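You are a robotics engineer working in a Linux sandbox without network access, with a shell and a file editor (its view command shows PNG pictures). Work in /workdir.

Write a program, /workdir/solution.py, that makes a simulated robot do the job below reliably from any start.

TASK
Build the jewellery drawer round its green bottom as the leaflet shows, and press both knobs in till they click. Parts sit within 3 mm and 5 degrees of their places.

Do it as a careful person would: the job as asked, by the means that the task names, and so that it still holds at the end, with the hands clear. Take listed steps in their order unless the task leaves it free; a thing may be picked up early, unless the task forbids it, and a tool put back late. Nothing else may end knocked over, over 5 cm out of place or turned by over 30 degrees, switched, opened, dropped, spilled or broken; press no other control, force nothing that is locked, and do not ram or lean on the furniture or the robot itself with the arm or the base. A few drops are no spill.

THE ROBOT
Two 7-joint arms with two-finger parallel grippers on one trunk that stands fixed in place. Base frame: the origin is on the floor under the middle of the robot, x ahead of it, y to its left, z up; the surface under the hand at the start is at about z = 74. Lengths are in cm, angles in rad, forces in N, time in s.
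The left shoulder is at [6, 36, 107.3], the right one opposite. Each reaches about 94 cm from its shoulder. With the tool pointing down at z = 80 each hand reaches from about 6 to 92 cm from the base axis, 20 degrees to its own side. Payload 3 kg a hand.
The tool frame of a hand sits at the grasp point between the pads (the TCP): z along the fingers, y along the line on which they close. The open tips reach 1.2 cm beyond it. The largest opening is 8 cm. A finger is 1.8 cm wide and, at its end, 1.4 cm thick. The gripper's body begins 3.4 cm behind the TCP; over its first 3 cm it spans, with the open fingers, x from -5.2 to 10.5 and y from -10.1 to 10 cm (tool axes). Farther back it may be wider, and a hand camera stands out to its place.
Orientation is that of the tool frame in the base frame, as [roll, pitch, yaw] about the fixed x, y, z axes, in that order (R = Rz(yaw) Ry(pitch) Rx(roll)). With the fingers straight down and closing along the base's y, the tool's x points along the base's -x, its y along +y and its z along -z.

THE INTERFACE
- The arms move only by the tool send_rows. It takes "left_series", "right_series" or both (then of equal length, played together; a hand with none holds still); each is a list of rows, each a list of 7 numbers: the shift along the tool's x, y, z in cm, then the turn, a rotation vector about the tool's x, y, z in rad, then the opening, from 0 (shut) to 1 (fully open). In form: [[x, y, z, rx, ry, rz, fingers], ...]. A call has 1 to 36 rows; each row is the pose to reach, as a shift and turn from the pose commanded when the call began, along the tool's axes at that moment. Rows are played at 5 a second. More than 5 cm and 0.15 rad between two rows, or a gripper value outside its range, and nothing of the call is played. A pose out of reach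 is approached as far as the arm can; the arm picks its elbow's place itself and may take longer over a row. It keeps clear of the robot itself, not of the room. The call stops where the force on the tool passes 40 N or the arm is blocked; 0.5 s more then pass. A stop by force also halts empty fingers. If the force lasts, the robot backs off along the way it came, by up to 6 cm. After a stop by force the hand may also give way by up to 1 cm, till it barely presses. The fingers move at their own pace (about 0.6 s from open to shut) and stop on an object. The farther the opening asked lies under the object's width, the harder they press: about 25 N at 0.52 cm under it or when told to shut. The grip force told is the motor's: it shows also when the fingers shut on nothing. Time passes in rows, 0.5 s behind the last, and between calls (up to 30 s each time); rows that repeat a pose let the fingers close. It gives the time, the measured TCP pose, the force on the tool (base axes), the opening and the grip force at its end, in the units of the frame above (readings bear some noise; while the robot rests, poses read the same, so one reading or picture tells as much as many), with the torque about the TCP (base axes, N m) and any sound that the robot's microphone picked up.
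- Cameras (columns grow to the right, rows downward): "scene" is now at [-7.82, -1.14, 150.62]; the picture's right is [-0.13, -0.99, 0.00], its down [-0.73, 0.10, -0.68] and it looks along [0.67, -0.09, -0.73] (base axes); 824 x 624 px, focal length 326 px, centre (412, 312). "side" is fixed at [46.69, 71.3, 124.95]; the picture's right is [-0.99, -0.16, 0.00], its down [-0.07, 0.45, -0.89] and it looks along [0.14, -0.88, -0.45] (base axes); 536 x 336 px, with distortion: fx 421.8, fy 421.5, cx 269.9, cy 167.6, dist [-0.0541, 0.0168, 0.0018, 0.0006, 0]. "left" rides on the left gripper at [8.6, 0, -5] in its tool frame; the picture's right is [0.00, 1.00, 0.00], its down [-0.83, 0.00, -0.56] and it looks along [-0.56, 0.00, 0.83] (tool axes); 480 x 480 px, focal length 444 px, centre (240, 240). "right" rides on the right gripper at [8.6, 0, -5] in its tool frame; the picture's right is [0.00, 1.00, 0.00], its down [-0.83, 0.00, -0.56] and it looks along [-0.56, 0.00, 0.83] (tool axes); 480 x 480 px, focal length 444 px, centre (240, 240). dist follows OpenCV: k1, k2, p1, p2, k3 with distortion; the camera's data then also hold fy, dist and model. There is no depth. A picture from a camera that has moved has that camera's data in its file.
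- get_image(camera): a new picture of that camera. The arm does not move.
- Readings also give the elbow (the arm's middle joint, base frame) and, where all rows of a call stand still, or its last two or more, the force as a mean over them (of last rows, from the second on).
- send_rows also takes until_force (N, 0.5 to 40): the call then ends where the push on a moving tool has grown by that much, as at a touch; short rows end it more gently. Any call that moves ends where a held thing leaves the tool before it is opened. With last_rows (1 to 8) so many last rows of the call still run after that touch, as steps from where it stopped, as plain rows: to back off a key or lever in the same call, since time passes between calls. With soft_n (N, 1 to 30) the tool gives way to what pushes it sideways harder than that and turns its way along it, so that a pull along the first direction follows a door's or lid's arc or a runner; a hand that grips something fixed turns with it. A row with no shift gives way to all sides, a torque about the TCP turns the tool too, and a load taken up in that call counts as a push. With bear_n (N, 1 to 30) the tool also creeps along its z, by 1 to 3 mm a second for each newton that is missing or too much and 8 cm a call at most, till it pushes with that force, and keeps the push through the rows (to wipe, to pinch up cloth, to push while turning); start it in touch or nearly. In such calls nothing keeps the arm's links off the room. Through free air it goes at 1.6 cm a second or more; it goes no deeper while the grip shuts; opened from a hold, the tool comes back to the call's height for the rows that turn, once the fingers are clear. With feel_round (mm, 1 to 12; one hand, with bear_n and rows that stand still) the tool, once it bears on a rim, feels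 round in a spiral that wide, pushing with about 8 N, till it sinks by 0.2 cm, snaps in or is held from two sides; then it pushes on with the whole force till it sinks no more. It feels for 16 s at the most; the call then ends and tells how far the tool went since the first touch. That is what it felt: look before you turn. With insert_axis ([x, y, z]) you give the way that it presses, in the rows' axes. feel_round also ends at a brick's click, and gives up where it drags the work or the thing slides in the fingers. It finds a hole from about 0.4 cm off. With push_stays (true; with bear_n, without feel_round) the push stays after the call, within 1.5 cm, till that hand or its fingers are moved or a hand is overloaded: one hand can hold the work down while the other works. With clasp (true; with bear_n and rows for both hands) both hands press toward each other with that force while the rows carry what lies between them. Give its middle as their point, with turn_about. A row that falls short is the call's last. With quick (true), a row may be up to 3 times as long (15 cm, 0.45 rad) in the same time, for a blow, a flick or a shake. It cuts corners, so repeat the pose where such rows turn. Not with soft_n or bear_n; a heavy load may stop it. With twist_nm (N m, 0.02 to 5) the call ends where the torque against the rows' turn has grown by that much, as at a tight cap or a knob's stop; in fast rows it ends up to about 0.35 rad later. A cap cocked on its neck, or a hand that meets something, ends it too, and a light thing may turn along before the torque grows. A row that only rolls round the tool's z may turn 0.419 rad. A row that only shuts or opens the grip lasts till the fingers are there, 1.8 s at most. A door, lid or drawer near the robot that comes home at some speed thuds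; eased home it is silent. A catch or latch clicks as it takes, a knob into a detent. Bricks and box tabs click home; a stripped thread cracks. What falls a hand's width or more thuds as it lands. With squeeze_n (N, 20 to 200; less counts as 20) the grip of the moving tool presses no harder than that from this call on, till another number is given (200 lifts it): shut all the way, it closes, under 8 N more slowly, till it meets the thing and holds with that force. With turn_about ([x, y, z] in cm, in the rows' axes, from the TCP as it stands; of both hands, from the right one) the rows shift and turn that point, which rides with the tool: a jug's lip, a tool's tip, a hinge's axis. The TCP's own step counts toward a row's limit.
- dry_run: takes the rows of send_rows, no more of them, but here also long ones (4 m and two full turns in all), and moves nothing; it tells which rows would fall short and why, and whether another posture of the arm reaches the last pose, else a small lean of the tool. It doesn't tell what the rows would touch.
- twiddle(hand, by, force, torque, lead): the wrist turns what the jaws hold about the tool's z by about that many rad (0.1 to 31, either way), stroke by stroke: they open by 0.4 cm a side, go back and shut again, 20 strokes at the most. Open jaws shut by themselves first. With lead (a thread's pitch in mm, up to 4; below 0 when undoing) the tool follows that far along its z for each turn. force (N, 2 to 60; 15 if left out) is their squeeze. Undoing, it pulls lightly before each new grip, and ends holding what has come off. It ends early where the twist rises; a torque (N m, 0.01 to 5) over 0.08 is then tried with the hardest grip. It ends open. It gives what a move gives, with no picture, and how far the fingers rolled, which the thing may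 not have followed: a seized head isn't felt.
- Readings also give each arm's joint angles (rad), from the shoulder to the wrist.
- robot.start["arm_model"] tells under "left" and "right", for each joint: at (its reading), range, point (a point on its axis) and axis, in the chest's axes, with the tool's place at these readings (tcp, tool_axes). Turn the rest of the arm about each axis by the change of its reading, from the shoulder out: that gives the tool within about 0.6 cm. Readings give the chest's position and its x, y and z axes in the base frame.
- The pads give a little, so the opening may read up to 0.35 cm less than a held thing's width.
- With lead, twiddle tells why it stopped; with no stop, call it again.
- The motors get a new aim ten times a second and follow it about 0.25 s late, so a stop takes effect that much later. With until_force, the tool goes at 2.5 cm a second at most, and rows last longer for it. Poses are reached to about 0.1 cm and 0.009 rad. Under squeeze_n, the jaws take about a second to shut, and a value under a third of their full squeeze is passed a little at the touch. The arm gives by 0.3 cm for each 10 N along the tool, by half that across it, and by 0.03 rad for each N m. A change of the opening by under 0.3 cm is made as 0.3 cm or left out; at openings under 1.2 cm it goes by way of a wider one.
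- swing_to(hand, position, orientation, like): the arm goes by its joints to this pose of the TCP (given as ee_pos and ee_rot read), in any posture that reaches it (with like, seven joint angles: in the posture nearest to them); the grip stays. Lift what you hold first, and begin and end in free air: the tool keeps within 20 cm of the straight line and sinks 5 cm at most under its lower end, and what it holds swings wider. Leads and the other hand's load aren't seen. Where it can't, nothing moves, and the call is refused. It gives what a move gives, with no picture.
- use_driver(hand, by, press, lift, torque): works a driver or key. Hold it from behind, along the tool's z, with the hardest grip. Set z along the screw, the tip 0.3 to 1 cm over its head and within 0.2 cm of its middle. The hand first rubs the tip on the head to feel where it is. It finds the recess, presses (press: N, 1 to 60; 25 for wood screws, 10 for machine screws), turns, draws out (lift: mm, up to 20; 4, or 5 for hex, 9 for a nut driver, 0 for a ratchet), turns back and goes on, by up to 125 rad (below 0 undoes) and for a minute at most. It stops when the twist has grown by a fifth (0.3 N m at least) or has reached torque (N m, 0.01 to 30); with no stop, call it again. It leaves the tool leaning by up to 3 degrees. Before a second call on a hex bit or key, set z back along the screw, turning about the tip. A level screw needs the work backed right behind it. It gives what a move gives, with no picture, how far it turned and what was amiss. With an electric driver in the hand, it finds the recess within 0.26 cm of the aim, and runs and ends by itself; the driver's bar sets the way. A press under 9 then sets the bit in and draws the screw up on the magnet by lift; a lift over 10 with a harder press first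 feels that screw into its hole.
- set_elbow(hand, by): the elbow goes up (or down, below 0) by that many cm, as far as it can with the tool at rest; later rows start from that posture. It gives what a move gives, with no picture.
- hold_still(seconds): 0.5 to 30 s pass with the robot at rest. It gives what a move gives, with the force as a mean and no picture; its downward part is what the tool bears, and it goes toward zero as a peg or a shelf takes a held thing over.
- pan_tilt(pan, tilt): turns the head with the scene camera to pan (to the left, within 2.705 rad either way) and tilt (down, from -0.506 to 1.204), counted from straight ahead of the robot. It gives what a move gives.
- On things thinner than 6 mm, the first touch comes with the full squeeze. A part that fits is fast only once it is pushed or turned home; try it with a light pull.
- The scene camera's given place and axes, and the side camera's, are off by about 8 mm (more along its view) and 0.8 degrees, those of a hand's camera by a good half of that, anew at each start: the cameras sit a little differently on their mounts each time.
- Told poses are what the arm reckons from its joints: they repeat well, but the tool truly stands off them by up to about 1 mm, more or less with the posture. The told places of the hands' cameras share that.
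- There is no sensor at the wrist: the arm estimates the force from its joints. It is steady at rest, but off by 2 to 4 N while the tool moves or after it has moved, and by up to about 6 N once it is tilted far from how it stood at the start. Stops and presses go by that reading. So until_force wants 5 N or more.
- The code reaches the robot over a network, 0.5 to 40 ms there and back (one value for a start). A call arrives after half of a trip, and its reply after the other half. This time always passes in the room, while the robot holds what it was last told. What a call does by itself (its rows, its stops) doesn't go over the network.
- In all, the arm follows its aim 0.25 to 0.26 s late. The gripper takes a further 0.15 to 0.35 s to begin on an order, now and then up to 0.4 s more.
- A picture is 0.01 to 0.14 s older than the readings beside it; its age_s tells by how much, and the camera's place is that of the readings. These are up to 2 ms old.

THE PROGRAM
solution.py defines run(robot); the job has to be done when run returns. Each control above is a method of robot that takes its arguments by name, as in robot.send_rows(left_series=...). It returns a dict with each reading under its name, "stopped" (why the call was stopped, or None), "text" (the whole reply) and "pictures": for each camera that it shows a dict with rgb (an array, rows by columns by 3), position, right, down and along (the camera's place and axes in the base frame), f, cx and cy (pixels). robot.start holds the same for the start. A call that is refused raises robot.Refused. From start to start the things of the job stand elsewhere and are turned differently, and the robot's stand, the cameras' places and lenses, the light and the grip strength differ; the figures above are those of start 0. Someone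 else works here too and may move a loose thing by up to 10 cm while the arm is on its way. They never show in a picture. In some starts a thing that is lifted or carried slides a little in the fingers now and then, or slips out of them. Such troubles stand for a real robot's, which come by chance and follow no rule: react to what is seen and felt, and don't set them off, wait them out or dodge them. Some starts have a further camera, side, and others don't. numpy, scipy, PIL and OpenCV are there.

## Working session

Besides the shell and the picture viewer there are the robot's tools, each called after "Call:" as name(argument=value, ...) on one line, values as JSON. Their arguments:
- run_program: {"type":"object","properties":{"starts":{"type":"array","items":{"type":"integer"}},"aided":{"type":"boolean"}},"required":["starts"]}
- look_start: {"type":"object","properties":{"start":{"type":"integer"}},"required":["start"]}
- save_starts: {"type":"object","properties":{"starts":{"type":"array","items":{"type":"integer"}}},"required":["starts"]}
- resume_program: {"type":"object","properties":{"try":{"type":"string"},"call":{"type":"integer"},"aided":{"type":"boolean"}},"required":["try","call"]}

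Start 0 reads:
clock: 0.0
left_ee_pos: [67.2, 2.03, 99.22]
left_ee_rot: [-3.142, 0.002, -3.14]
left_ft_force: [0.0, 0.0, 0.0]
left_wrist_torque: [0.0, 0.0, 0.0]
left_finger_gap: 8.0
left_finger_force: 0.1
left_joint angles: [0.473, 0.538, 0.044, 1.511, -0.024, 1.091, 0.522]
left_elbow: [26.5, 25.1, 130.22]
right_ee_pos: [53.61, -44.67, 104.96]
right_ee_rot: [3.142, 0.0, -3.14]
right_ft_force: [0.0, 0.0, 0.0]
right_wrist_torque: [0.0, 0.0, 0.0]
right_finger_gap: 8.0
right_finger_force: 0.1
right_joint angles: [-0.19, -0.164, 0.009, 2.316, 0.002, 0.99, -0.183]
right_elbow: [8.91, -36.51, 139.8]
chest position: [-0.01, -0.01, 107.3]
chest axes: [[1.0, 0.0004, 0.0], [-0.0004, 1.0, 0.0], [0.0, 0.0, 1.0]]
head pan, tilt: [-0.133, 0.824]
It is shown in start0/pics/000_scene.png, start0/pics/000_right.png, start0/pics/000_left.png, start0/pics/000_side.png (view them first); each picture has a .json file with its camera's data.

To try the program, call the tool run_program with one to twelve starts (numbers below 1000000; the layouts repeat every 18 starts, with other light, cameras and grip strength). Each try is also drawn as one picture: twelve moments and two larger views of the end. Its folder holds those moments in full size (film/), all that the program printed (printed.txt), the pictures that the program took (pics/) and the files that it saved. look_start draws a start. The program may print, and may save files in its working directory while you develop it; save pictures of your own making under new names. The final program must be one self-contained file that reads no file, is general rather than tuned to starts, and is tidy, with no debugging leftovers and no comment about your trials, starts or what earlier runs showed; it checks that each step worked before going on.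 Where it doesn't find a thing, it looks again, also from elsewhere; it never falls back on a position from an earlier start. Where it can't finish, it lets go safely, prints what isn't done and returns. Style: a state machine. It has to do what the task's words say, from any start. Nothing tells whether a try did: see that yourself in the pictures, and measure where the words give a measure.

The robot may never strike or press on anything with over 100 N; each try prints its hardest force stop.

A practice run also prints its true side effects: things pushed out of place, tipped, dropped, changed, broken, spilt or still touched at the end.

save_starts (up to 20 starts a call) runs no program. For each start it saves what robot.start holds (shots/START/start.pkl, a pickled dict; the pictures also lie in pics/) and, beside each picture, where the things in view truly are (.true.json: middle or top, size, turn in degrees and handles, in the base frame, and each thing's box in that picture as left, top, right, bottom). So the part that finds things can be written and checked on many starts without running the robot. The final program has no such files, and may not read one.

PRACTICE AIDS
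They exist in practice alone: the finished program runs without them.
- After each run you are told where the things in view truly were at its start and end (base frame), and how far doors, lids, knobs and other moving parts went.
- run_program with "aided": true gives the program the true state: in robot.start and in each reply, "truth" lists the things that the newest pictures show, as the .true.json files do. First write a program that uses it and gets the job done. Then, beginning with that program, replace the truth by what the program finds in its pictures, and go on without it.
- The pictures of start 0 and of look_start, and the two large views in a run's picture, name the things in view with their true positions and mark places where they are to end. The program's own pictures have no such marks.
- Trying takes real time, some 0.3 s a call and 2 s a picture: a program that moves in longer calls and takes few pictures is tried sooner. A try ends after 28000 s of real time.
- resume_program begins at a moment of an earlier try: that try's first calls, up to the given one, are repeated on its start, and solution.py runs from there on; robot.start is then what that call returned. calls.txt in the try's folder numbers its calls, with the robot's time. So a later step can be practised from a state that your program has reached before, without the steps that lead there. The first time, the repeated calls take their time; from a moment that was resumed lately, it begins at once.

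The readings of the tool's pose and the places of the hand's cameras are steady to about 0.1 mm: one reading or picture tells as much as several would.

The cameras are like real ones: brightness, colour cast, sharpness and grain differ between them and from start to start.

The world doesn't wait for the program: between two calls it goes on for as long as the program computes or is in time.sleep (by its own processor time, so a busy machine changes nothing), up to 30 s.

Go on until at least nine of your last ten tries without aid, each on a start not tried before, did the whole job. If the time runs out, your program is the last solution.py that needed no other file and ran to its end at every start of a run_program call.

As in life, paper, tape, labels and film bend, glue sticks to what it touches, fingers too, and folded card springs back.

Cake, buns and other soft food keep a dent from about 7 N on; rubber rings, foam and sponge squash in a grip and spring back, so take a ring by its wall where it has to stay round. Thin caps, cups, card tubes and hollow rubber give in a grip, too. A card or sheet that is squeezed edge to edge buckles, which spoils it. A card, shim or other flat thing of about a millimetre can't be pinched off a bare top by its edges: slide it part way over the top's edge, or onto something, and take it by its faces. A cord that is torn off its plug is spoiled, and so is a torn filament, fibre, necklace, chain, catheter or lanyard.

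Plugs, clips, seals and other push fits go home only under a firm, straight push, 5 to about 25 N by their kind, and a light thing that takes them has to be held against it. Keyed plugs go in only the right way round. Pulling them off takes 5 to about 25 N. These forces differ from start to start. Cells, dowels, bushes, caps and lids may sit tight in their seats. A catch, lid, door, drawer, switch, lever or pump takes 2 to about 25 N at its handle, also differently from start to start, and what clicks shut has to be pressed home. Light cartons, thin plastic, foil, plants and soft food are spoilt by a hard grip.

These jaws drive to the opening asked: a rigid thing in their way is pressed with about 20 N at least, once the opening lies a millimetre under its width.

```bash
cd /workdir; ls -laR . | head -50; nproc; free -g; python3 -c "import cv2, numpy, scipy; print(cv2.__version__, numpy.__version__, scipy.__version__)"; python3 --version
```

```text
.:
total 16
drwxr-xr-x  4 agent agent 4096 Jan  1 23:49 .
drwxr-xr-x 22 root  root  4096 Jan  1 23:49 ..
drwxr-xr-x  2 agent agent 4096 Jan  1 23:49 pics
drwxr-xr-x  3 agent agent 4096 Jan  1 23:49 start0

./pics:
total 8
drwxr-xr-x 2 agent agent 4096 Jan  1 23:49 .
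drwxr-xr-x 4 agent agent 4096 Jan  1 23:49 ..

./start0:
total 12
drwxr-xr-x 3 agent agent 4096 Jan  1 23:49 .
drwxr-xr-x 4 agent agent 4096 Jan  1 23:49 ..
drwxr-xr-x 2 agent agent 4096 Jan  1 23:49 pics

./start0/pics:
total 1568
drwxr-xr-x 2 agent agent   4096 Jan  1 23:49 .
drwxr-xr-x 3 agent agent   4096 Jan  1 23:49 ..
-rw-r--r-- 1 agent agent    193 Jan  1  1970 000_left.json
-rw-r--r-- 1 agent agent 307188 Jan  1  1970 000_left.png
-rw-r--r-- 1 agent agent    194 Jan  1  1970 000_right.json
-rw-r--r-- 1 agent agent 249285 Jan  1  1970 000_right.png
-rw-r--r-- 1 agent agent    196 Jan  1  1970 000_scene.json
-rw-r--r-- 1 agent agent 747965 Jan  1  1970 000_scene.png
-rw-r--r-- 1 agent agent    272 Jan  1  1970 000_side.json
-rw-r--r-- 1 agent agent 274288 Jan  1  1970 000_side.png
2
               total        used        free      shared  buff/cache   available
Mem:               3           0           3           0           0           3
Swap:              0           0           0
4.12.0 2.3.5 1.16.1
Python 3.13.15
```

View /workdir/start0/pics/000_scene.png

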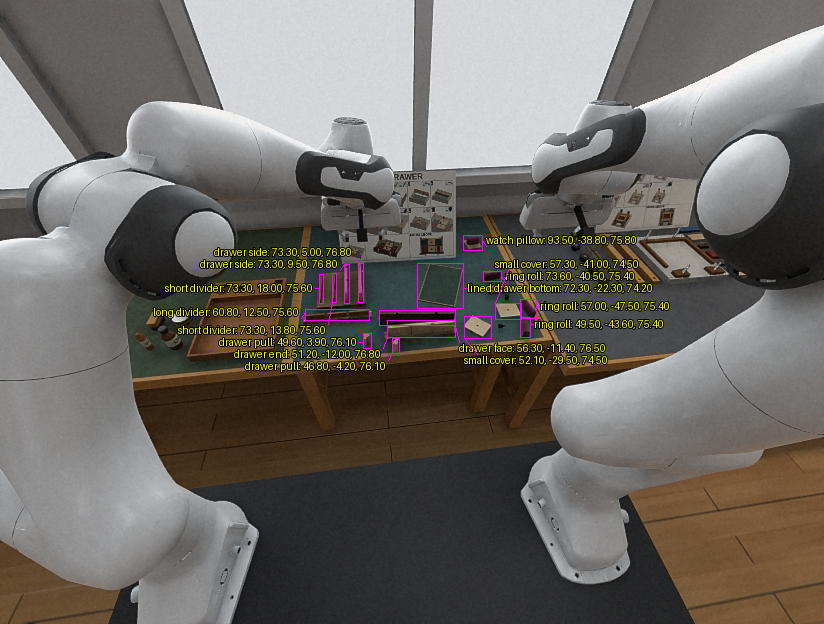

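View /workdir/start0/pics/000_right.png

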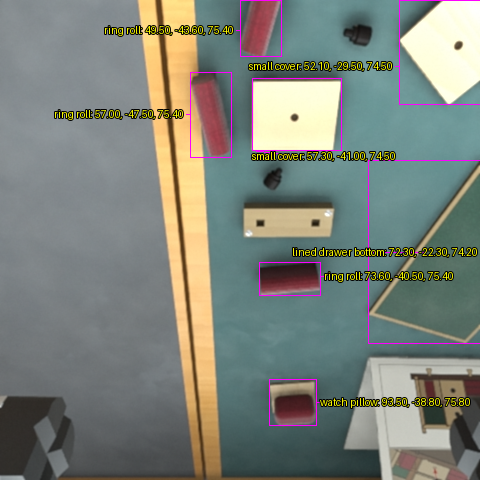

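View /workdir/start0/pics/000_left.png

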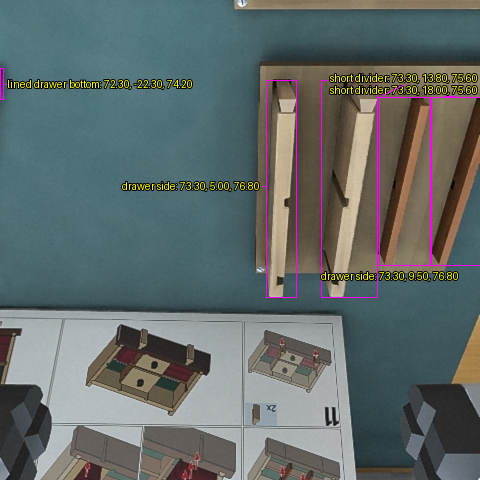

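View /workdir/start0/pics/000_side.png

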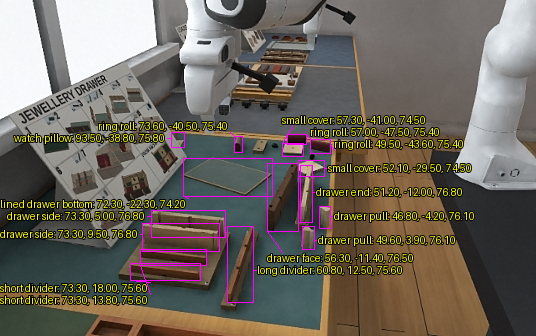

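Call:
save_starts(starts=[0,1,2,3,4,5,6,7,8,9,10,11,12,13,14,15,16,17])

```text
shots/0: start.pkl, pics/000_scene.true.json, pics/000_right.true.json, pics/000_left.true.json, pics/000_side.true.json
shots/1: start.pkl, pics/000_scene.true.json, pics/000_right.true.json, pics/000_left.true.json, pics/000_side.true.json
shots/2: start.pkl, pics/000_scene.true.json, pics/000_right.true.json, pics/000_left.true.json, pics/000_side.true.json
shots/3: start.pkl, pics/000_scene.true.json, pics/000_right.true.json, pics/000_left.true.json, pics/000_side.true.json
shots/4: start.pkl, pics/000_scene.true.json, pics/000_right.true.json, pics/000_left.true.json, pics/000_side.true.json
shots/5: start.pkl, pics/000_scene.true.json, pics/000_right.true.json, pics/000_left.true.json, pics/000_side.true.json
shots/6: start.pkl, pics/000_scene.true.json, pics/000_right.true.json, pics/000_left.true.json, pics/000_side.true.json
shots/7: start.pkl, pics/000_scene.true.json, pics/000_right.true.json, pics/000_left.true.json, pics/000_side.true.json
shots/8: start.pkl, pics/000_scene.true.json, pics/000_right.true.json, pics/000_left.true.json, pics/000_side.true.json
shots/9: start.pkl, pics/000_scene.true.json, pics/000_right.true.json, pics/000_left.true.json, pics/000_side.true.json
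shots/10: start.pkl, pics/000_scene.true.json, pics/000_right.true.json, pics/000_left.true.json, pics/000_side.true.json
shots/11: start.pkl, pics/000_scene.true.json, pics/000_right.true.json, pics/000_left.true.json, pics/000_side.true.json
shots/12: start.pkl, pics/000_scene.true.json, pics/000_right.true.json, pics/000_left.true.json, pics/000_side.true.json
shots/13: start.pkl, pics/000_scene.true.json, pics/000_right.true.json, pics/000_left.true.json, pics/000_side.true.json
shots/14: start.pkl, pics/000_scene.true.json, pics/000_right.true.json, pics/000_left.true.json, pics/000_side.true.json
shots/15: start.pkl, pics/000_scene.true.json, pics/000_right.true.json, pics/000_left.true.json, pics/000_side.true.json
shots/16: start.pkl, pics/000_scene.true.json, pics/000_right.true.json, pics/000_left.true.json, pics/000_side.true.json
shots/17: start.pkl, pics/000_scene.true.json, pics/000_right.true.json, pics/000_left.true.json, pics/000_side.true.json
```

```bash
cd /workdir; for f in start0/pics/*.json; do echo $f; cat $f; echo; done
```

```text
start0/pics/000_left.json
{"position": [58.57, 2.02, 104.21], "right": [-0.0018, 1.0, -0.0004], "down": [0.8255, 0.0018, 0.5644], "along": [0.5644, 0.0008, -0.8255], "f": 444.0, "cx": 240.0, "cy": 240.0, "age_s": 0.018}
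start0/pics/000_right.json
{"position": [45.12, -44.51, 110.02], "right": [-0.0025, 1.0, 0.0005], "down": [0.8268, 0.0018, 0.5625], "along": [0.5625, 0.0019, -0.8268], "f": 444.0, "cx": 240.0, "cy": 240.0, "age_s": 0.027}
start0/pics/000_scene.json
{"position": [-7.82, -1.14, 150.62], "right": [-0.1313, -0.9913, 0.0], "down": [-0.7276, 0.0964, -0.6792], "along": [0.6733, -0.0892, -0.734], "f": 326.5, "cx": 412.0, "cy": 312.0, "age_s": 0.018}
start0/pics/000_side.json
{"position": [46.69, 71.3, 124.95], "right": [-0.9867, -0.1626, 0.0], "down": [-0.0736, 0.4466, -0.8917], "along": [0.145, -0.8798, -0.4527], "f": 421.8, "cx": 269.9, "cy": 167.6, "fy": 421.5, "dist": [-0.0541, 0.0168, 0.0018, 0.0006, 0], "model": "radial", "age_s": 0.02}
```

```bash
cd /workdir; ls -R shots/0; cat shots/0/pics/000_scene.true.json; echo; python3 -c "
import pickle
d=pickle.load(open('shots/0/start.pkl','rb'))
for k,v in d.items():
    if k=='pictures':
        for c,p in v.items(): print(c,{a:(b if a!='rgb' else b.shape) for a,b in p.items()})
    else: print(k,v)
"
```

```text
shots/0:
pics
start.pkl

shots/0/pics:
000_left.json
000_left.png
000_left.true.json
000_right.json
000_right.png
000_right.true.json
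000_scene.json
000_scene.png
000_scene.true.json
000_side.json
000_side.png
000_side.true.json
{"time_s": 0.0, "things": [{"name": "lined drawer bottom", "centre": [72.3, -22.3, 74.2], "size": [19.3, 12.5, 0.5], "yaw": -21.0, "tilt": 0, "foot_top_z": [74.0, 74.5], "box": [417, 263, 463, 308]}, {"name": "drawer face", "centre": [56.3, -11.4, 76.5], "size": [22.6, 1.6, 5.0], "yaw": -96.0, "tilt": 0, "foot_top_z": [74.0, 79.0], "box": [379, 310, 455, 325]}, {"name": "drawer end", "centre": [51.2, -12.0, 76.8], "size": [19.6, 1.0, 5.0], "yaw": -90.0, "tilt": 0, "foot_top_z": [74.3, 79.3], "box": [387, 320, 455, 337]}, {"name": "drawer side", "centre": [73.3, 9.5, 76.8], "size": [1.0, 14.6, 5.0], "yaw": -90.0, "tilt": 0, "foot_top_z": [74.3, 79.3], "box": [344, 264, 349, 303]}, {"name": "short divider", "centre": [73.3, 18.0, 75.6], "size": [0.6, 12.4, 2.5], "yaw": -90.0, "tilt": 0, "foot_top_z": [74.3, 76.8], "box": [319, 274, 323, 303]}, {"name": "drawer side", "centre": [73.3, 5.0, 76.8], "size": [1.0, 14.6, 5.0], "yaw": -90.0, "tilt": 0, "foot_top_z": [74.3, 79.3], "box": [358, 263, 363, 302]}, {"name": "short divider", "centre": [73.3, 13.8, 75.6], "size": [0.6, 12.4, 2.5], "yaw": -90.0, "tilt": 0, "foot_top_z": [74.3, 76.8], "box": [332, 273, 336, 302]}, {"name": "long divider", "centre": [60.8, 12.5, 75.6], "size": [19.2, 0.6, 2.5], "yaw": -90.0, "tilt": 0, "foot_top_z": [74.3, 76.8], "box": [305, 309, 369, 320]}, {"name": "ring roll", "centre": [49.5, -43.6, 75.4], "size": [5.7, 1.8, 2.7], "yaw": 165.0, "tilt": 0, "foot_top_z": [74.0, 76.7], "box": [520, 317, 530, 337]}, {"name": "ring roll", "centre": [57.0, -47.5, 75.4], "size": [5.7, 1.8, 2.7], "yaw": -169.0, "tilt": 0, "foot_top_z": [74.0, 76.7], "box": [520, 299, 536, 318]}, {"name": "ring roll", "centre": [73.6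, -40.5, 75.4], "size": [5.7, 1.8, 2.7], "yaw": -83.0, "tilt": 0, "foot_top_z": [74.0, 76.7], "box": [483, 271, 501, 281]}, {"name": "watch pillow", "centre": [93.5, -38.8, 75.8], "size": [5.7, 5.5, 3.7], "yaw": 7.0, "tilt": 0, "foot_top_z": [74.0, 77.6], "box": [463, 235, 482, 250]}, {"name": "small cover", "centre": [52.1, -29.5, 74.5], "size": [6.6, 5.5, 1.0], "yaw": -135.0, "tilt": 0, "foot_top_z": [74.0, 75.0], "box": [464, 316, 491, 338]}, {"name": "drawer pull", "centre": [46.8, -4.2, 76.1], "size": [1.6, 2.0, 4.2], "yaw": -120.0, "tilt": 0, "foot_top_z": [74.0, 78.2], "box": [392, 338, 399, 353]}, {"name": "small cover", "centre": [57.3, -41.0, 74.5], "size": [6.6, 5.5, 1.0], "yaw": -90.0, "tilt": 0, "foot_top_z": [74.0, 75.0], "box": [495, 303, 521, 319]}, {"name": "drawer pull", "centre": [49.6, 3.9, 76.1], "size": [1.6, 2.0, 4.2], "yaw": 64.0, "tilt": 0, "foot_top_z": [74.0, 78.2], "box": [363, 333, 371, 348]}]}
stopped None
text clock: 0.0
left_ee_pos: [67.2, 2.03, 99.22]
left_ee_rot: [-3.142, 0.002, -3.14]
left_ft_force: [0.0, 0.0, 0.0]
left_wrist_torque: [0.0, 0.0, 0.0]
left_finger_gap: 8.0
left_finger_force: 0.1
left_joint angles: [0.473, 0.538, 0.044, 1.511, -0.024, 1.091, 0.522]
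left_elbow: [26.5, 25.1, 130.22]
right_ee_pos: [53.61, -44.67, 104.96]
right_ee_rot: [3.142, 0.0, -3.14]
right_ft_force: [0.0, 0.0, 0.0]
right_wrist_torque: [0.0, 0.0, 0.0]
right_finger_gap: 8.0
right_finger_force: 0.1
right_joint angles: [-0.19, -0.164, 0.009, 2.316, 0.002, 0.99, -0.183]
right_elbow: [8.91, -36.51, 139.8]
chest position: [-0.01, -0.01, 107.3]
chest axes: [[1.0, 0.0004, 0.0], [-0.0004, 1.0, 0.0], [0.0, 0.0, 1.0]]
head pan, tilt: [-0.133, 0.824]
clock 0.0
left_ee_pos [67.2, 2.03, 99.22]
left_ee_rot [-3.142, 0.002, -3.14]
left_ft_force [0.0, 0.0, 0.0]
left_wrist_torque [0.0, 0.0, 0.0]
left_finger_gap 8.0
left_finger_force 0.1
left_joint angles [0.473, 0.538, 0.044, 1.511, -0.024, 1.091, 0.522]
left_elbow [26.5, 25.1, 130.22]
right_ee_pos [53.61, -44.67, 104.96]
right_ee_rot [3.142, 0.0, -3.14]
right_ft_force [0.0, 0.0, 0.0]
right_wrist_torque [0.0, 0.0, 0.0]
right_finger_gap 8.0
right_finger_force 0.1
right_joint angles [-0.19, -0.164, 0.009, 2.316, 0.002, 0.99, -0.183]
right_elbow [8.91, -36.51, 139.8]
chest position [-0.01, -0.01, 107.3]
chest axes [[1.0, 0.0004, 0.0], [-0.0004, 1.0, 0.0], [0.0, 0.0, 1.0]]
head pan, tilt [-0.133, 0.824]
scene {'position': array([ -7.82,  -1.14, 150.62]), 'right': array([-0.1313, -0.9913,  0.    ]), 'down': array([-0.7276,  0.0964, -0.6792]), 'along': array([ 0.6733, -0.0892, -0.734 ]), 'f': 326.5, 'cx': 412.0, 'cy': 312.0, 'age_s': 0.018, 'rgb': (624, 824, 3)}
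right {'position': array([ 45.12, -44.51, 110.02]), 'right': array([-2.5e-03,  1.0e+00,  5.0e-04]), 'down': array([0.8268, 0.0018, 0.5625]), 'along': array([ 0.5625,  0.0019, -0.8268]), 'f': 444.0, 'cx': 240.0, 'cy': 240.0, 'age_s': 0.027, 'rgb': (480, 480, 3)}
left {'position': array([ 58.57,   2.02, 104.21]), 'right': array([-1.8e-03,  1.0e+00, -4.0e-04]), 'down': array([0.8255, 0.0018, 0.5644]), 'along': array([ 5.644e-01,  8.000e-04, -8.255e-01]), 'f': 444.0, 'cx': 240.0, 'cy': 240.0, 'age_s': 0.018, 'rgb': (480, 480, 3)}
side {'position': array([ 46.69,  71.3 , 124.95]), 'right': array([-0.9867, -0.1626,  0.    ]), 'down': array([-0.0736,  0.4466, -0.8917]), 'along': array([ 0.145 , -0.8798, -0.4527]), 'f': 421.8, 'cx': 269.9, 'cy': 167.6, 'fy': 421.5, 'dist': array([-0.0541,  0.0168,  0.0018,  0.0006,  0.    ]), 'model': 'radial', 'age_s': 0.02, 'rgb': (336, 536, 3)}
arm_model {'left': {'at': [0.47264, 0.53774, 0.04311, 1.51111, -0.02496, 1.09135, 0.52185], 'range': [[-2.86234, 2.86234], [-1.72788, 1.72788], [-2.86234, 2.86234], [0.10472, 3.03687], [-2.86234, 2.86234], [-0.57596, 3.12414], [-3.64774, 2.07694]], 'point': [[6.0, 36.0, 0.0], [6.0, 36.0, 0.0], [20.41, 28.63, 27.14], [26.55, 25.09, 22.92], [59.52, 6.41, 12.59], [59.52, 6.41, 12.59], [67.17, 2.02, 1.91]], 'axis': [[0.0, 0.0, -1.0], [0.4553, 0.8904, 0.0], [-0.4561, 0.2332, -0.8589], [0.4877, 0.8727, -0.022], [-0.7703, 0.4421, 0.4596], [0.4978, 0.8673, 0.0001], [-0.0017, 0.0008, 1.0]], 'slides': [False, False, False, False, False, False, False], 'tcp': [67.19, 2.01, -8.09], 'tool_axes': [[-1.0, -0.0008, -0.0017], [-0.0008, 1.0, -0.0008], [0.0017, -0.0008, -1.0]]}, 'right': {'at': [-0.18937, -0.16458, 0.0089, 2.3164, 0.0014, 0.9903, -0.18291], 'range': [[-2.86234, 2.86234], [-1.72788, 1.72788], [-2.86234, 2.86234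], [0.10472, 3.03687], [-2.86234, 2.86234], [-0.57596, 3.12414], [-3.64774, 2.07694]], 'point': [[6.0, -36.0, 0.0], [6.0, -36.0, 0.0], [0.91, -35.02, 31.17], [8.92, -36.49, 32.52], [44.95, -43.09, 18.35], [44.95, -43.09, 18.35], [53.6, -44.68, 7.65]], 'axis': [[0.0, 0.0, 1.0], [0.1883, 0.9821, 0.0], [-0.161, 0.0309, 0.9865], [0.1797, 0.9837, -0.0015], [0.8222, -0.151, -0.5488], [0.1805, 0.9836, -0.0002], [-0.0004, -0.0002, -1.0]], 'slides': [False, False, False, False, False, False, False], 'tcp': [53.6, -44.68, -2.35], 'tool_axes': [[-1.0, -0.0014, 0.0004], [-0.0014, 1.0, -0.0002], [-0.0004, -0.0002, -1.0]]}}
```

```bash
cd /workdir; python3 -c "
import json,pickle,glob
for s in range(18):
    d=pickle.load(open(f'shots/{s}/start.pkl','rb'))
    print('=====',s, d['left_ee_pos'],d['left_ee_rot'],d['right_ee_pos'],d['right_ee_rot'],d['chest position'],d['head pan, tilt'], list(d['pictures']), [ (p['f']) for p in d['pictures'].values()])
    seen={}
    for f in glob.glob(f'shots/{s}/pics/*.true.json'):
        for t in json.load(open(f))['things']:
            seen[(t['name'],tuple(t['centre']))]=t
    for k in sorted(seen):
        t=seen[k]
        if s<6: print('  ',t['name'],t['centre'],t['size'],t['yaw'],t['tilt'],{a:b for a,b in t.items() if a not in('name','centre','size','yaw','tilt','box','foot_top_z')})
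"
```

```text
===== 0 [67.2, 2.03, 99.22] [-3.142, 0.002, -3.14] [53.61, -44.67, 104.96] [3.142, 0.0, -3.14] [-0.01, -0.01, 107.3] [-0.133, 0.824] ['scene', 'right', 'left', 'side'] [326.5, 444.0, 444.0, 421.8]
   drawer end [51.2, -12.0, 76.8] [19.6, 1.0, 5.0] -90.0 0 {}
   drawer face [56.3, -11.4, 76.5] [22.6, 1.6, 5.0] -96.0 0 {}
   drawer pull [46.8, -4.2, 76.1] [1.6, 2.0, 4.2] -120.0 0 {}
   drawer pull [49.6, 3.9, 76.1] [1.6, 2.0, 4.2] 64.0 0 {}
   drawer side [73.3, 5.0, 76.8] [1.0, 14.6, 5.0] -90.0 0 {}
   drawer side [73.3, 9.5, 76.8] [1.0, 14.6, 5.0] -90.0 0 {}
   lined drawer bottom [72.3, -22.3, 74.2] [19.3, 12.5, 0.5] -21.0 0 {}
   long divider [60.8, 12.5, 75.6] [19.2, 0.6, 2.5] -90.0 0 {}
   ring roll [49.5, -43.6, 75.4] [5.7, 1.8, 2.7] 165.0 0 {}
   ring roll [57.0, -47.5, 75.4] [5.7, 1.8, 2.7] -169.0 0 {}
   ring roll [73.6, -40.5, 75.4] [5.7, 1.8, 2.7] -83.0 0 {}
   short divider [73.3, 13.8, 75.6] [0.6, 12.4, 2.5] -90.0 0 {}
   short divider [73.3, 18.0, 75.6] [0.6, 12.4, 2.5] -90.0 0 {}
   small cover [52.1, -29.5, 74.5] [6.6, 5.5, 1.0] -135.0 0 {}
   small cover [57.3, -41.0, 74.5] [6.6, 5.5, 1.0] -90.0 0 {}
   watch pillow [93.5, -38.8, 75.8] [5.7, 5.5, 3.7] 7.0 0 {}
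===== 1 [57.26, 22.61, 104.03] [3.139, 0.0, 3.142] [62.68, -27.64, 100.67] [-3.14, -0.002, -3.14] [0.01, 0.0, 107.3] [0.045, 0.841] ['scene', 'right', 'left', 'side'] [342.8, 444.0, 444.0, 424.6]
   drawer end [46.2, 8.0, 76.8] [19.6, 1.0, 5.0] -90.0 0 {}
   drawer face [56.8, 4.8, 76.5] [22.6, 1.6, 5.0] -91.0 0 {}
   drawer pull [43.8, 39.8, 76.1] [1.6, 2.0, 4.2] 144.0 0 {}
   drawer pull [63.4, 19.2, 76.1] [1.6, 2.0, 4.2] -154.0 0 {}
   drawer side [68.3, 25.0, 76.8] [1.0, 14.6, 5.0] -90.0 0 {}
   drawer side [68.3, 29.5, 76.8] [1.0, 14.6, 5.0] -90.0 0 {}
   lined drawer bottom [66.5, 5.4, 74.2] [19.3, 12.5, 0.5] -92.0 0 {}
   long divider [55.8, 32.5, 75.6] [19.2, 0.6, 2.5] -90.0 0 {}
   ring roll [45.0, -23.2, 75.4] [5.7, 1.8, 2.7] -21.0 0 {}
   ring roll [48.9, -28.4, 75.4] [5.7, 1.8, 2.7] 4.0 0 {}
   ring roll [75.1, -28.3, 75.4] [5.7, 1.8, 2.7] -154.0 0 {}
   short divider [68.3, 33.8, 75.6] [0.6, 12.4, 2.5] -90.0 0 {}
   short divider [68.3, 38.0, 75.6] [0.6, 12.4, 2.5] -90.0 0 {}
   small cover [49.6, -15.4, 74.5] [6.6, 5.5, 1.0] 0.0 0 {}
   small cover [69.7, -11.6, 74.5] [6.6, 5.5, 1.0] -70.0 0 {}
   watch pillow [71.4, -21.5, 75.8] [5.7, 5.5, 3.7] -86.0 0 {}
===== 2 [55.3, 15.5, 102.21] [3.141, 0.0, -3.142] [50.98, -22.51, 100.24] [-3.141, 0.0, -3.142] [-0.0, -0.0, 107.28] [0.0, 0.791] ['scene', 'right', 'left', 'side'] [425.2, 444.0, 444.0, 379.2]
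   drawer end [56.2, -2.0, 76.8] [19.6, 1.0, 5.0] -90.0 0 {}
   drawer face [60.9, 0.2, 76.5] [22.6, 1.6, 5.0] -87.0 0 {}
   drawer pull [53.0, -14.2, 76.1] [1.6, 2.0, 4.2] 3.0 0 {}
   drawer pull [56.3, 13.3, 76.1] [1.6, 2.0, 4.2] -166.0 0 {}
   drawer side [78.3, 15.0, 76.8] [1.0, 14.6, 5.0] -90.0 0 {}
   drawer side [78.3, 19.5, 76.8] [1.0, 14.6, 5.0] -90.0 0 {}
   lined drawer bottom [76.5, -1.7, 74.2] [19.3, 12.5, 0.5] -92.0 0 {}
   long divider [65.8, 22.5, 75.6] [19.2, 0.6, 2.5] -90.0 0 {}
   ring roll [55.5, -22.8, 75.4] [5.7, 1.8, 2.7] -129.0 0 {}
   ring roll [65.9, -15.5, 75.4] [5.7, 1.8, 2.7] 70.0 0 {}
   ring roll [83.7, -16.6, 75.4] [5.7, 1.8, 2.7] 81.0 0 {}
   short divider [78.3, 23.8, 75.6] [0.6, 12.4, 2.5] -90.0 0 {}
   short divider [78.3, 28.0, 75.6] [0.6, 12.4, 2.5] -90.0 0 {}
   small cover [65.6, -25.6, 74.5] [6.6, 5.5, 1.0] -165.0 0 {}
   small cover [77.3, -39.5, 74.5] [6.6, 5.5, 1.0] 12.0 0 {}
   watch pillow [86.4, -35.9, 75.8] [5.7, 5.5, 3.7] -13.0 0 {}
===== 3 [65.52, 23.67, 105.01] [3.142, 0.0, 3.142] [49.6, -33.89, 103.97] [3.141, -0.002, -3.14] [-0.03, 0.01, 107.31] [-0.089, 0.831] ['scene', 'right', 'left', 'side'] [401.4, 444.0, 444.0, 424.6]
   drawer end [46.2, -7.0, 76.8] [19.6, 1.0, 5.0] -90.0 0 {}
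   drawer face [52.5, -5.4, 76.5] [22.6, 1.6, 5.0] -88.0 0 {}
   drawer pull [50.0, 11.2, 76.1] [1.6, 2.0, 4.2] -20.0 0 {}
   drawer pull [51.2, 16.1, 76.1] [1.6, 2.0, 4.2] 120.0 0 {}
   drawer side [68.3, 10.0, 76.8] [1.0, 14.6, 5.0] -90.0 0 {}
   drawer side [68.3, 14.5, 76.8] [1.0, 14.6, 5.0] -90.0 0 {}
   lined drawer bottom [68.6, -4.4, 74.2] [19.3, 12.5, 0.5] -86.0 0 {}
   long divider [55.8, 17.5, 75.6] [19.2, 0.6, 2.5] -90.0 0 {}
   ring roll [68.5, -31.2, 75.4] [5.7, 1.8, 2.7] -21.0 0 {}
   ring roll [69.8, -24.5, 75.4] [5.7, 1.8, 2.7] 39.0 0 {}
   ring roll [71.9, -37.9, 75.4] [5.7, 1.8, 2.7] -56.0 0 {}
   short divider [68.3, 18.8, 75.6] [0.6, 12.4, 2.5] -90.0 0 {}
   short divider [68.3, 23.0, 75.6] [0.6, 12.4, 2.5] -90.0 0 {}
   small cover [45.5, -37.1, 74.5] [6.6, 5.5, 1.0] -100.0 0 {}
   small cover [51.9, -25.2, 74.5] [6.6, 5.5, 1.0] -18.0 0 {}
   watch pillow [54.7, -39.1, 75.8] [5.7, 5.5, 3.7] 51.0 0 {}
===== 4 [47.99, 18.91, 107.43] [-3.142, 0.0, -3.138] [55.54, -29.2, 98.53] [-3.142, 0.0, -3.141] [-0.0, -0.01, 107.29] [0.021, 0.852] ['scene', 'right', 'left', 'side'] [401.6, 444.0, 444.0, 414.3]
   drawer end [41.2, 3.0, 76.8] [19.6, 1.0, 5.0] -90.0 0 {}
   drawer face [46.1, 13.1, 76.5] [22.6, 1.6, 5.0] -91.0 0 {}
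   drawer pull [52.2, -1.9, 76.1] [1.6, 2.0, 4.2] 90.0 0 {}
   drawer pull [53.3, 30.4, 76.1] [1.6, 2.0, 4.2] 4.0 0 {}
   drawer side [63.3, 20.0, 76.8] [1.0, 14.6, 5.0] -90.0 0 {}
   drawer side [63.3, 24.5, 76.8] [1.0, 14.6, 5.0] -90.0 0 {}
   lined drawer bottom [63.1, 5.0, 74.2] [19.3, 12.5, 0.5] 91.0 0 {}
   long divider [50.8, 27.5, 75.6] [19.2, 0.6, 2.5] -90.0 0 {}
   ring roll [47.9, -7.1, 75.4] [5.7, 1.8, 2.7] 25.0 0 {}
   ring roll [55.7, -13.9, 75.4] [5.7, 1.8, 2.7] 16.0 0 {}
   ring roll [76.0, -25.0, 75.4] [5.7, 1.8, 2.7] 27.0 0 {}
   short divider [63.3, 28.8, 75.6] [0.6, 12.4, 2.5] -90.0 0 {}
   short divider [63.3, 33.0, 75.6] [0.6, 12.4, 2.5] -90.0 0 {}
   small cover [46.3, -17.1, 74.5] [6.6, 5.5, 1.0] -76.0 0 {}
   small cover [66.6, -18.4, 74.5] [6.6, 5.5, 1.0] 138.0 0 {}
   watch pillow [64.8, -32.6, 75.8] [5.7, 5.5, 3.7] -132.0 0 {}
===== 5 [55.16, 18.3, 104.78] [-3.141, 0.002, 3.141] [59.3, -26.99, 105.33] [3.141, 0.0, 3.142] [0.0, 0.01, 107.31] [0.033, 0.885] ['scene', 'right', 'left', 'side'] [375.9, 444.0, 444.0, 424.6]
   drawer end [41.2, 3.0, 76.8] [19.6, 1.0, 5.0] -90.0 0 {}
   drawer face [46.7, 6.0, 76.5] [22.6, 1.6, 5.0] -84.0 0 {}
   drawer pull [44.9, 23.5, 76.1] [1.6, 2.0, 4.2] -129.0 0 {}
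   drawer pull [67.7, 15.0, 76.1] [1.6, 2.0, 4.2] 33.0 0 {}
   drawer side [63.3, 20.0, 76.8] [1.0, 14.6, 5.0] -90.0 0 {}
   drawer side [63.3, 24.5, 76.8] [1.0, 14.6, 5.0] -90.0 0 {}
   lined drawer bottom [62.8, 1.0, 74.2] [19.3, 12.5, 0.5] -93.0 0 {}
   long divider [50.8, 27.5, 75.6] [19.2, 0.6, 2.5] -90.0 0 {}
   ring roll [41.8, -17.0, 75.4] [5.7, 1.8, 2.7] 124.0 0 {}
   ring roll [63.2, -18.1, 75.4] [5.7, 1.8, 2.7] -94.0 0 {}
   ring roll [71.0, -20.8, 75.4] [5.7, 1.8, 2.7] -1.0 0 {}
   short divider [63.3, 28.8, 75.6] [0.6, 12.4, 2.5] -90.0 0 {}
   short divider [63.3, 33.0, 75.6] [0.6, 12.4, 2.5] -90.0 0 {}
   small cover [40.4, -27.3, 74.5] [6.6, 5.5, 1.0] 92.0 0 {}
   small cover [52.4, -16.2, 74.5] [6.6, 5.5, 1.0] 113.0 0 {}
   watch pillow [65.1, -34.1, 75.8] [5.7, 5.5, 3.7] -21.0 0 {}
===== 6 [41.56, 58.34, 105.52] [-3.141, 0.0, 3.14] [51.63, -42.11, 103.8] [-3.141, 0.002, 3.138] [0.01, 0.0, 107.28] [-0.168, 0.77] ['scene', 'right', 'left', 'side'] [331.6, 444.0, 444.0, 424.6]
===== 7 [62.13, 14.09, 102.51] [3.141, 0.0, 3.142] [53.05, -33.06, 97.46] [3.14, 0.002, 3.136] [0.0, 0.0, 107.3] [-0.188, 0.878] ['scene', 'right', 'left', 'side'] [334.7, 444.0, 444.0, 424.6]
===== 8 [52.0, 23.46, 107.53] [-3.142, 0.0, -3.14] [52.71, -27.96, 98.01] [3.141, -0.002, 3.141] [0.0, 0.01, 107.3] [-0.045, 0.817] ['scene', 'right', 'left', 'side'] [311.1, 444.0, 444.0, 424.6]
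===== 9 [61.4, 4.27, 98.69] [-3.141, 0.0, -3.141] [39.76, -34.34, 104.96] [-3.141, 0.0, -3.14] [-0.01, 0.0, 107.31] [-0.218, 0.874] ['scene', 'right', 'left', 'side'] [375.5, 444.0, 444.0, 424.6]
===== 10 [63.28, 23.25, 99.73] [3.142, 0.0, -3.14] [51.71, -17.22, 101.61] [-3.142, 0.0, 3.141] [-0.02, 0.01, 107.3] [-0.089, 0.874] ['scene', 'right', 'left', 'side'] [314.4, 444.0, 444.0, 398.6]
===== 11 [54.46, 17.24, 99.28] [3.142, 0.0, 3.141] [50.03, -27.4, 101.66] [-3.141, 0.0, -3.14] [0.01, 0.0, 107.28] [0.037, 0.864] ['scene', 'right', 'left', 'side'] [419.3, 444.0, 444.0, 424.6]
===== 12 [57.55, 21.05, 102.8] [3.141, 0.0, -3.141] [54.99, -24.17, 106.54] [-3.141, 0.0, -3.141] [0.03, -0.0, 107.3] [0.047, 0.862] ['scene', 'right', 'left', 'side'] [389.8, 444.0, 444.0, 424.6]
===== 13 [55.9, 10.79, 100.94] [-3.141, 0.0, 3.141] [39.52, -35.72, 107.32] [-3.141, 0.0, -3.141] [0.0, -0.0, 107.3] [-0.108, 0.895] ['scene', 'right', 'left', 'side'] [378.9, 444.0, 444.0, 424.6]
===== 14 [57.18, 18.2, 98.83] [3.141, 0.0, -3.14] [56.26, -27.57, 101.56] [3.141, 0.0, -3.14] [0.01, -0.0, 107.31] [-0.054, 0.855] ['scene', 'right', 'left', 'side'] [407.6, 444.0, 444.0, 423.9]
===== 15 [57.01, 10.44, 103.19] [3.142, 0.0, -3.14] [54.19, -37.63, 100.02] [3.142, -0.002, 3.141] [0.0, 0.01, 107.31] [-0.195, 0.848] ['scene', 'right', 'left', 'side'] [385.4, 444.0, 444.0, 424.6]
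===== 16 [67.28, 11.84, 107.04] [-3.141, 0.002, -3.14] [54.36, -38.81, 104.61] [-3.141, -0.001, -3.142] [-0.01, 0.01, 107.31] [-0.065, 0.871] ['scene', 'right', 'left', 'side'] [347.4, 444.0, 444.0, 424.6]
===== 17 [56.19, 17.34, 98.6] [3.142, 0.0, -3.14] [55.43, -22.88, 100.79] [-3.141, 0.0, -3.142] [-0.01, -0.0, 107.3] [-0.028, 0.838] ['scene', 'right', 'left', 'side'] [340.3, 444.0, 444.0, 385.0]
```

Call:
look_start(start=1)

```text
clock: 0.0
left_ee_pos: [57.26, 22.61, 104.03]
left_ee_rot: [3.139, 0.0, 3.142]
left_ft_force: [0.0, 0.0, 0.0]
left_wrist_torque: [0.0, 0.0, 0.0]
left_finger_gap: 8.0
left_finger_force: 0.0
left_joint angles: [0.171, -0.019, 0.084, 2.175, 0.0, 0.986, 0.255]
left_elbow: [13.41, 33.99, 139.12]
right_ee_pos: [62.68, -27.64, 100.67]
right_ee_rot: [-3.14, -0.002, -3.14]
right_ft_force: [0.0, 0.0, 0.0]
right_wrist_torque: [0.0, 0.0, 0.0]
right_finger_gap: 8.0
right_finger_force: 0.0
right_joint angles: [0.098, 0.143, 0.051, 2.059, -0.01, 0.942, 0.154]
right_elbow: [18.6, -34.29, 137.4]
chest position: [0.01, 0.0, 107.3]
chest axes: [[1.0, 0.0004, 0.0], [-0.0004, 1.0, 0.0], [0.0, 0.0, 1.0]]
head pan, tilt: [0.045, 0.841]
pictures: runs/002_start1/pics/000_scene.png, runs/002_start1/pics/000_right.png, runs/002_start1/pics/000_left.png, runs/002_start1/pics/000_side.png
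```

View /workdir/runs/002_start1/pics/000_scene.png

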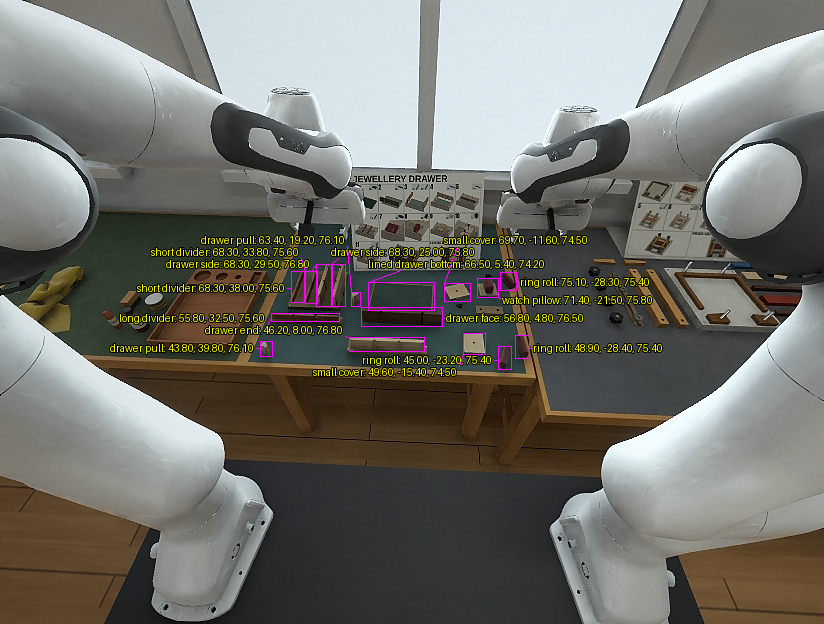

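```bash
cd /workdir; mkdir -p tmp; python3 -c "
from PIL import Image
ims=[]
W=Image.new('RGB',(480*4,480*2))
for i,s in enumerate([1,2,3,4]):
    W.paste(Image.open(f'shots/{s}/pics/000_left.png'),(480*i,0))
    W.paste(Image.open(f'shots/{s}/pics/000_right.png'),(480*i,480))
W.save('tmp/a.png')
im=Image.open('shots/2/pics/000_scene.png').crop((250,150,650,450)).resize((1600,1200),Image.LANCZOS);im.save('tmp/b.png')
"
```

```text
(no output)
```

View /workdir/tmp/a.png

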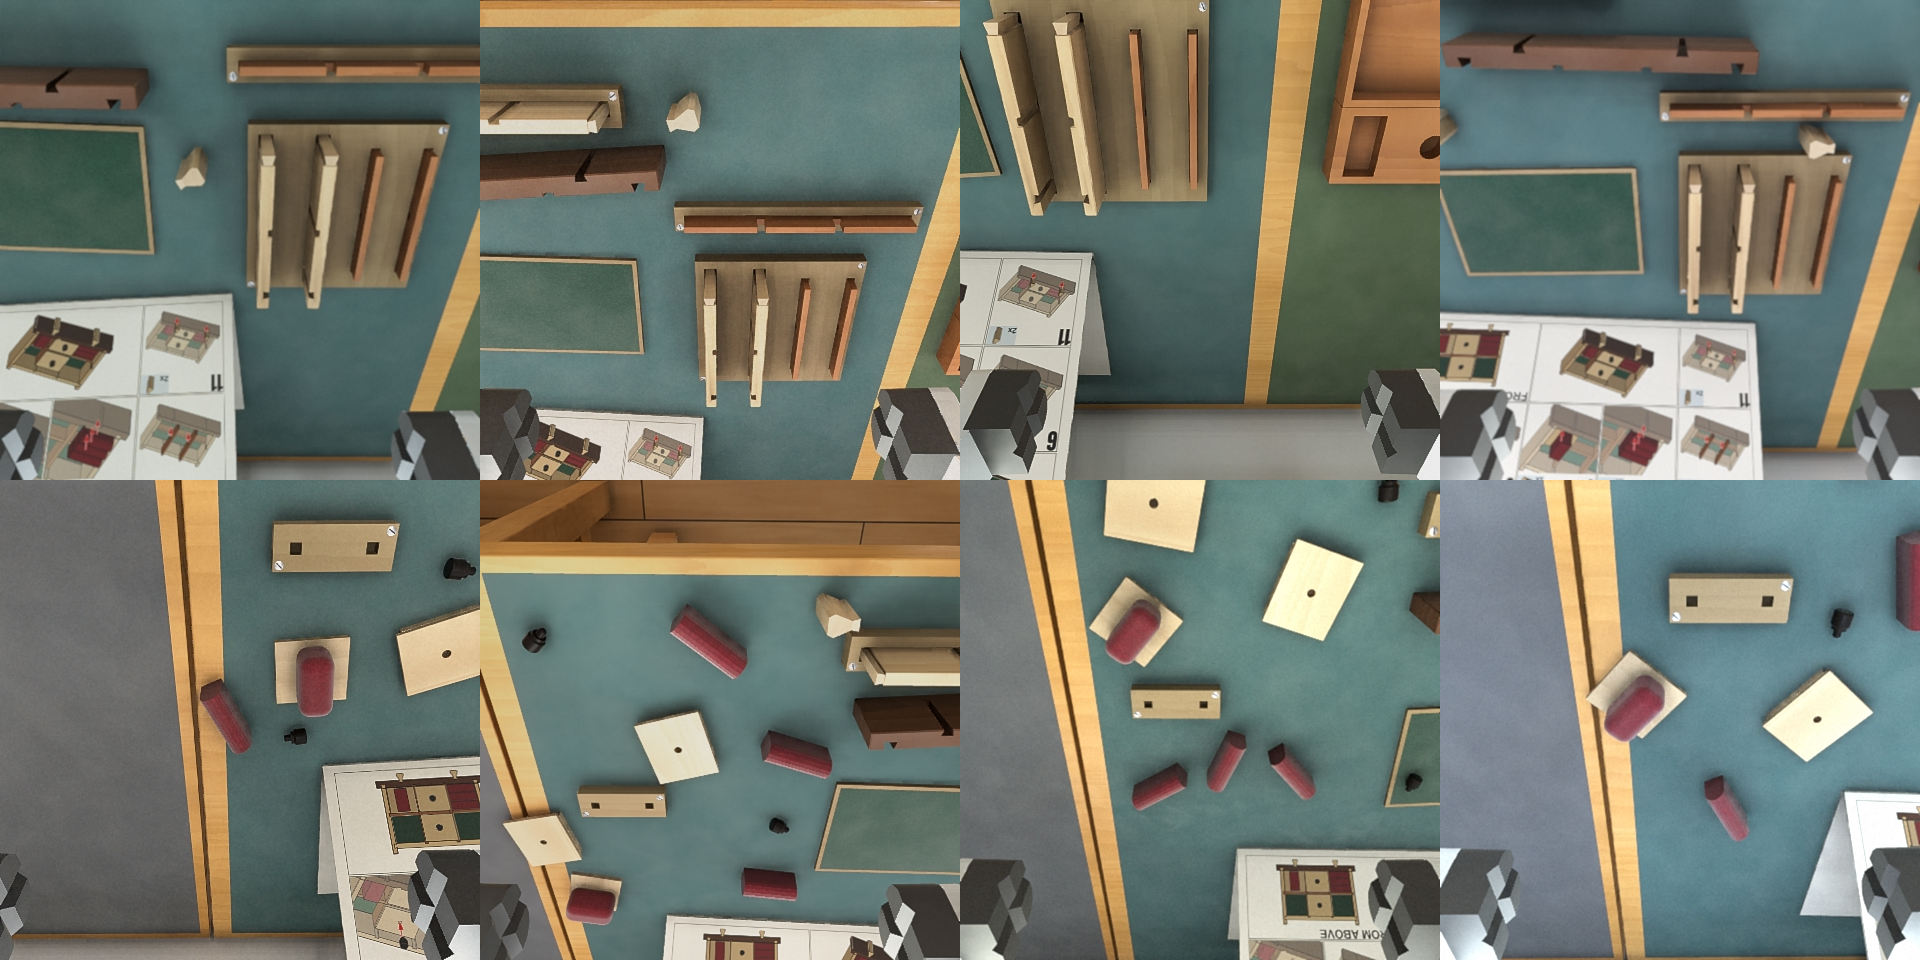

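View /workdir/tmp/b.png

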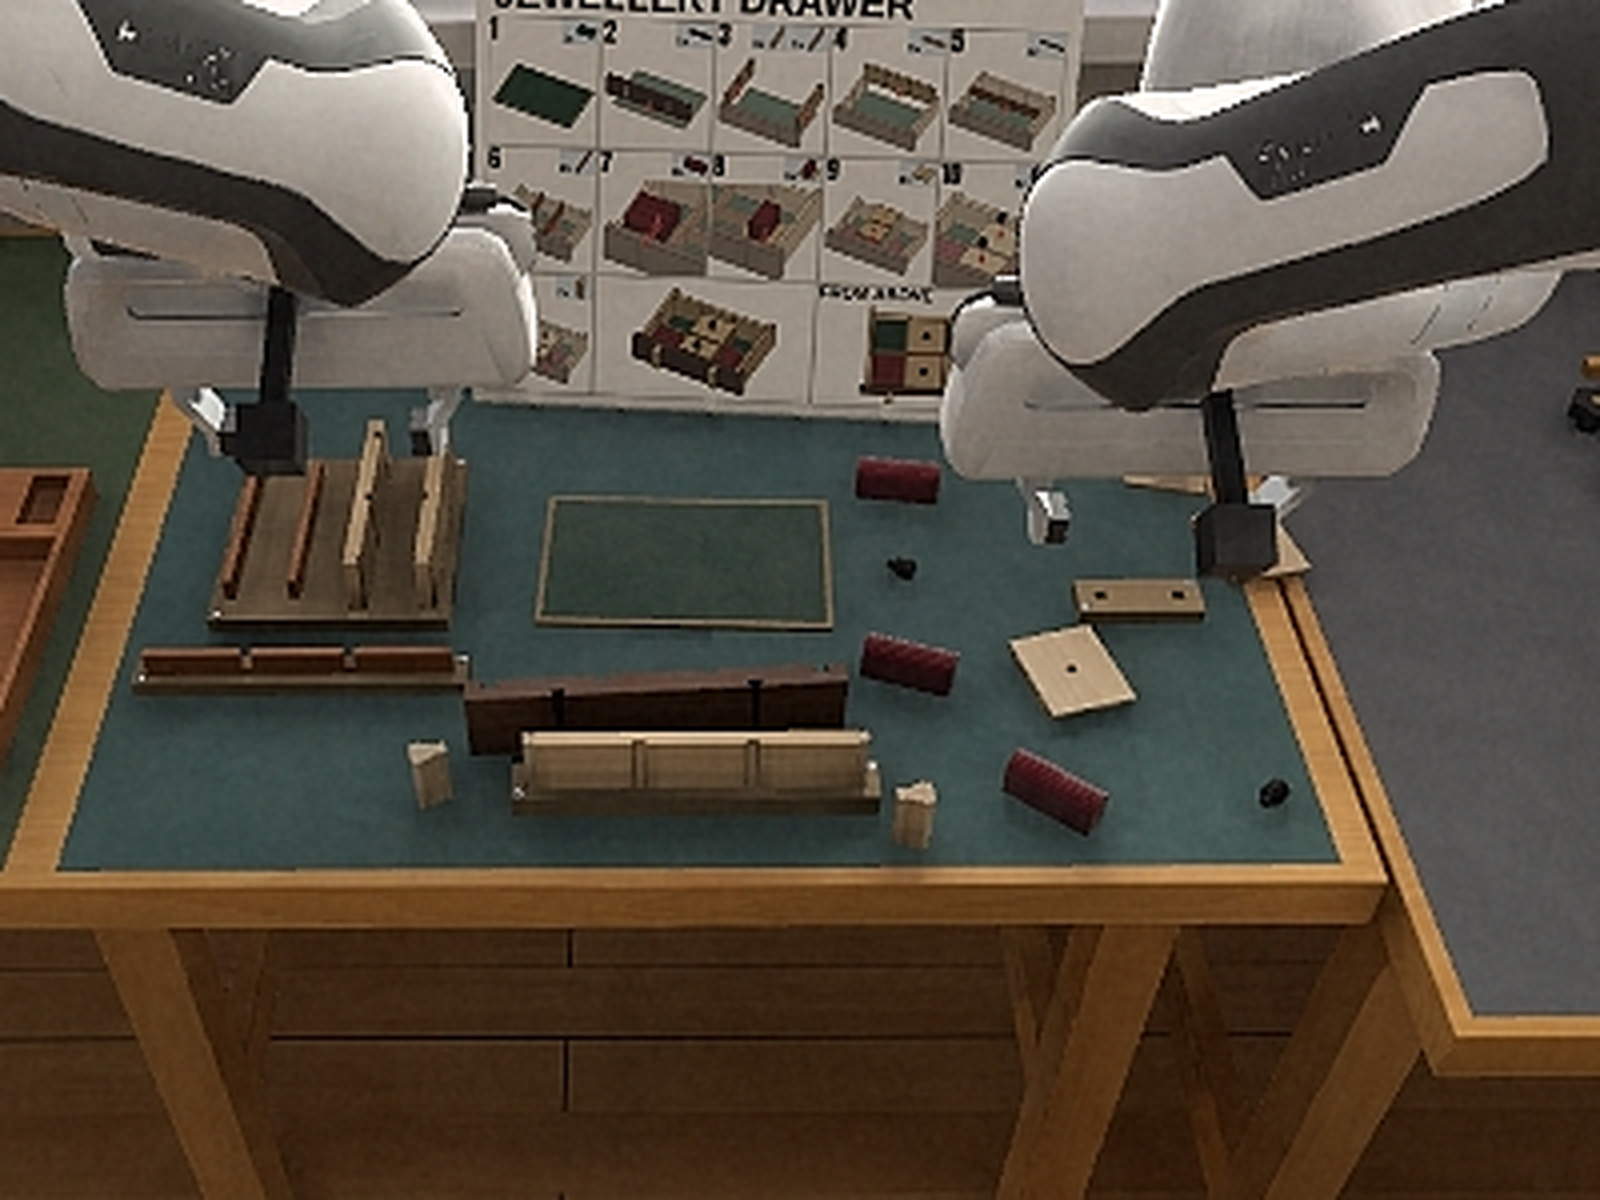

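```bash
cd /workdir; python3 -c "
from PIL import Image, ImageDraw
import pickle, numpy as np, cv2
# orthorectify scene views
def ortho(p,z=74,x0=30,x1=110,y0=-60,y1=60,s=6):
    X,Y=np.meshgrid(np.arange(x1,x0,-1/s),np.arange(y1,y0,-1/s),indexing='ij')
    P=np.stack([X,Y,np.full_like(X,z)],-1)-p['position']
    d=P@p['along']
    u=p['f']*(P@p['right'])/d+p['cx'];v=p['f']*(P@p['down'])/d+p['cy']
    return cv2.remap(p['rgb'],u.astype('f4'),v.astype('f4'),cv2.INTER_CUBIC)
for k in range(3):
    W=Image.new('RGB',(720*2,480*3))
    for i in range(6):
        s=k*6+i
        d=pickle.load(open(f'shots/{s}/start.pkl','rb'))
        im=Image.fromarray(ortho(d['pictures']['scene']));ImageDraw.Draw(im).text((5,5),str(s),fill=(255,255,0))
        W.paste(im,(720*(i%2),480*(i//2)))
    W.save(f'tmp/lay{k}.png')
"
```

```text
(no output)
```

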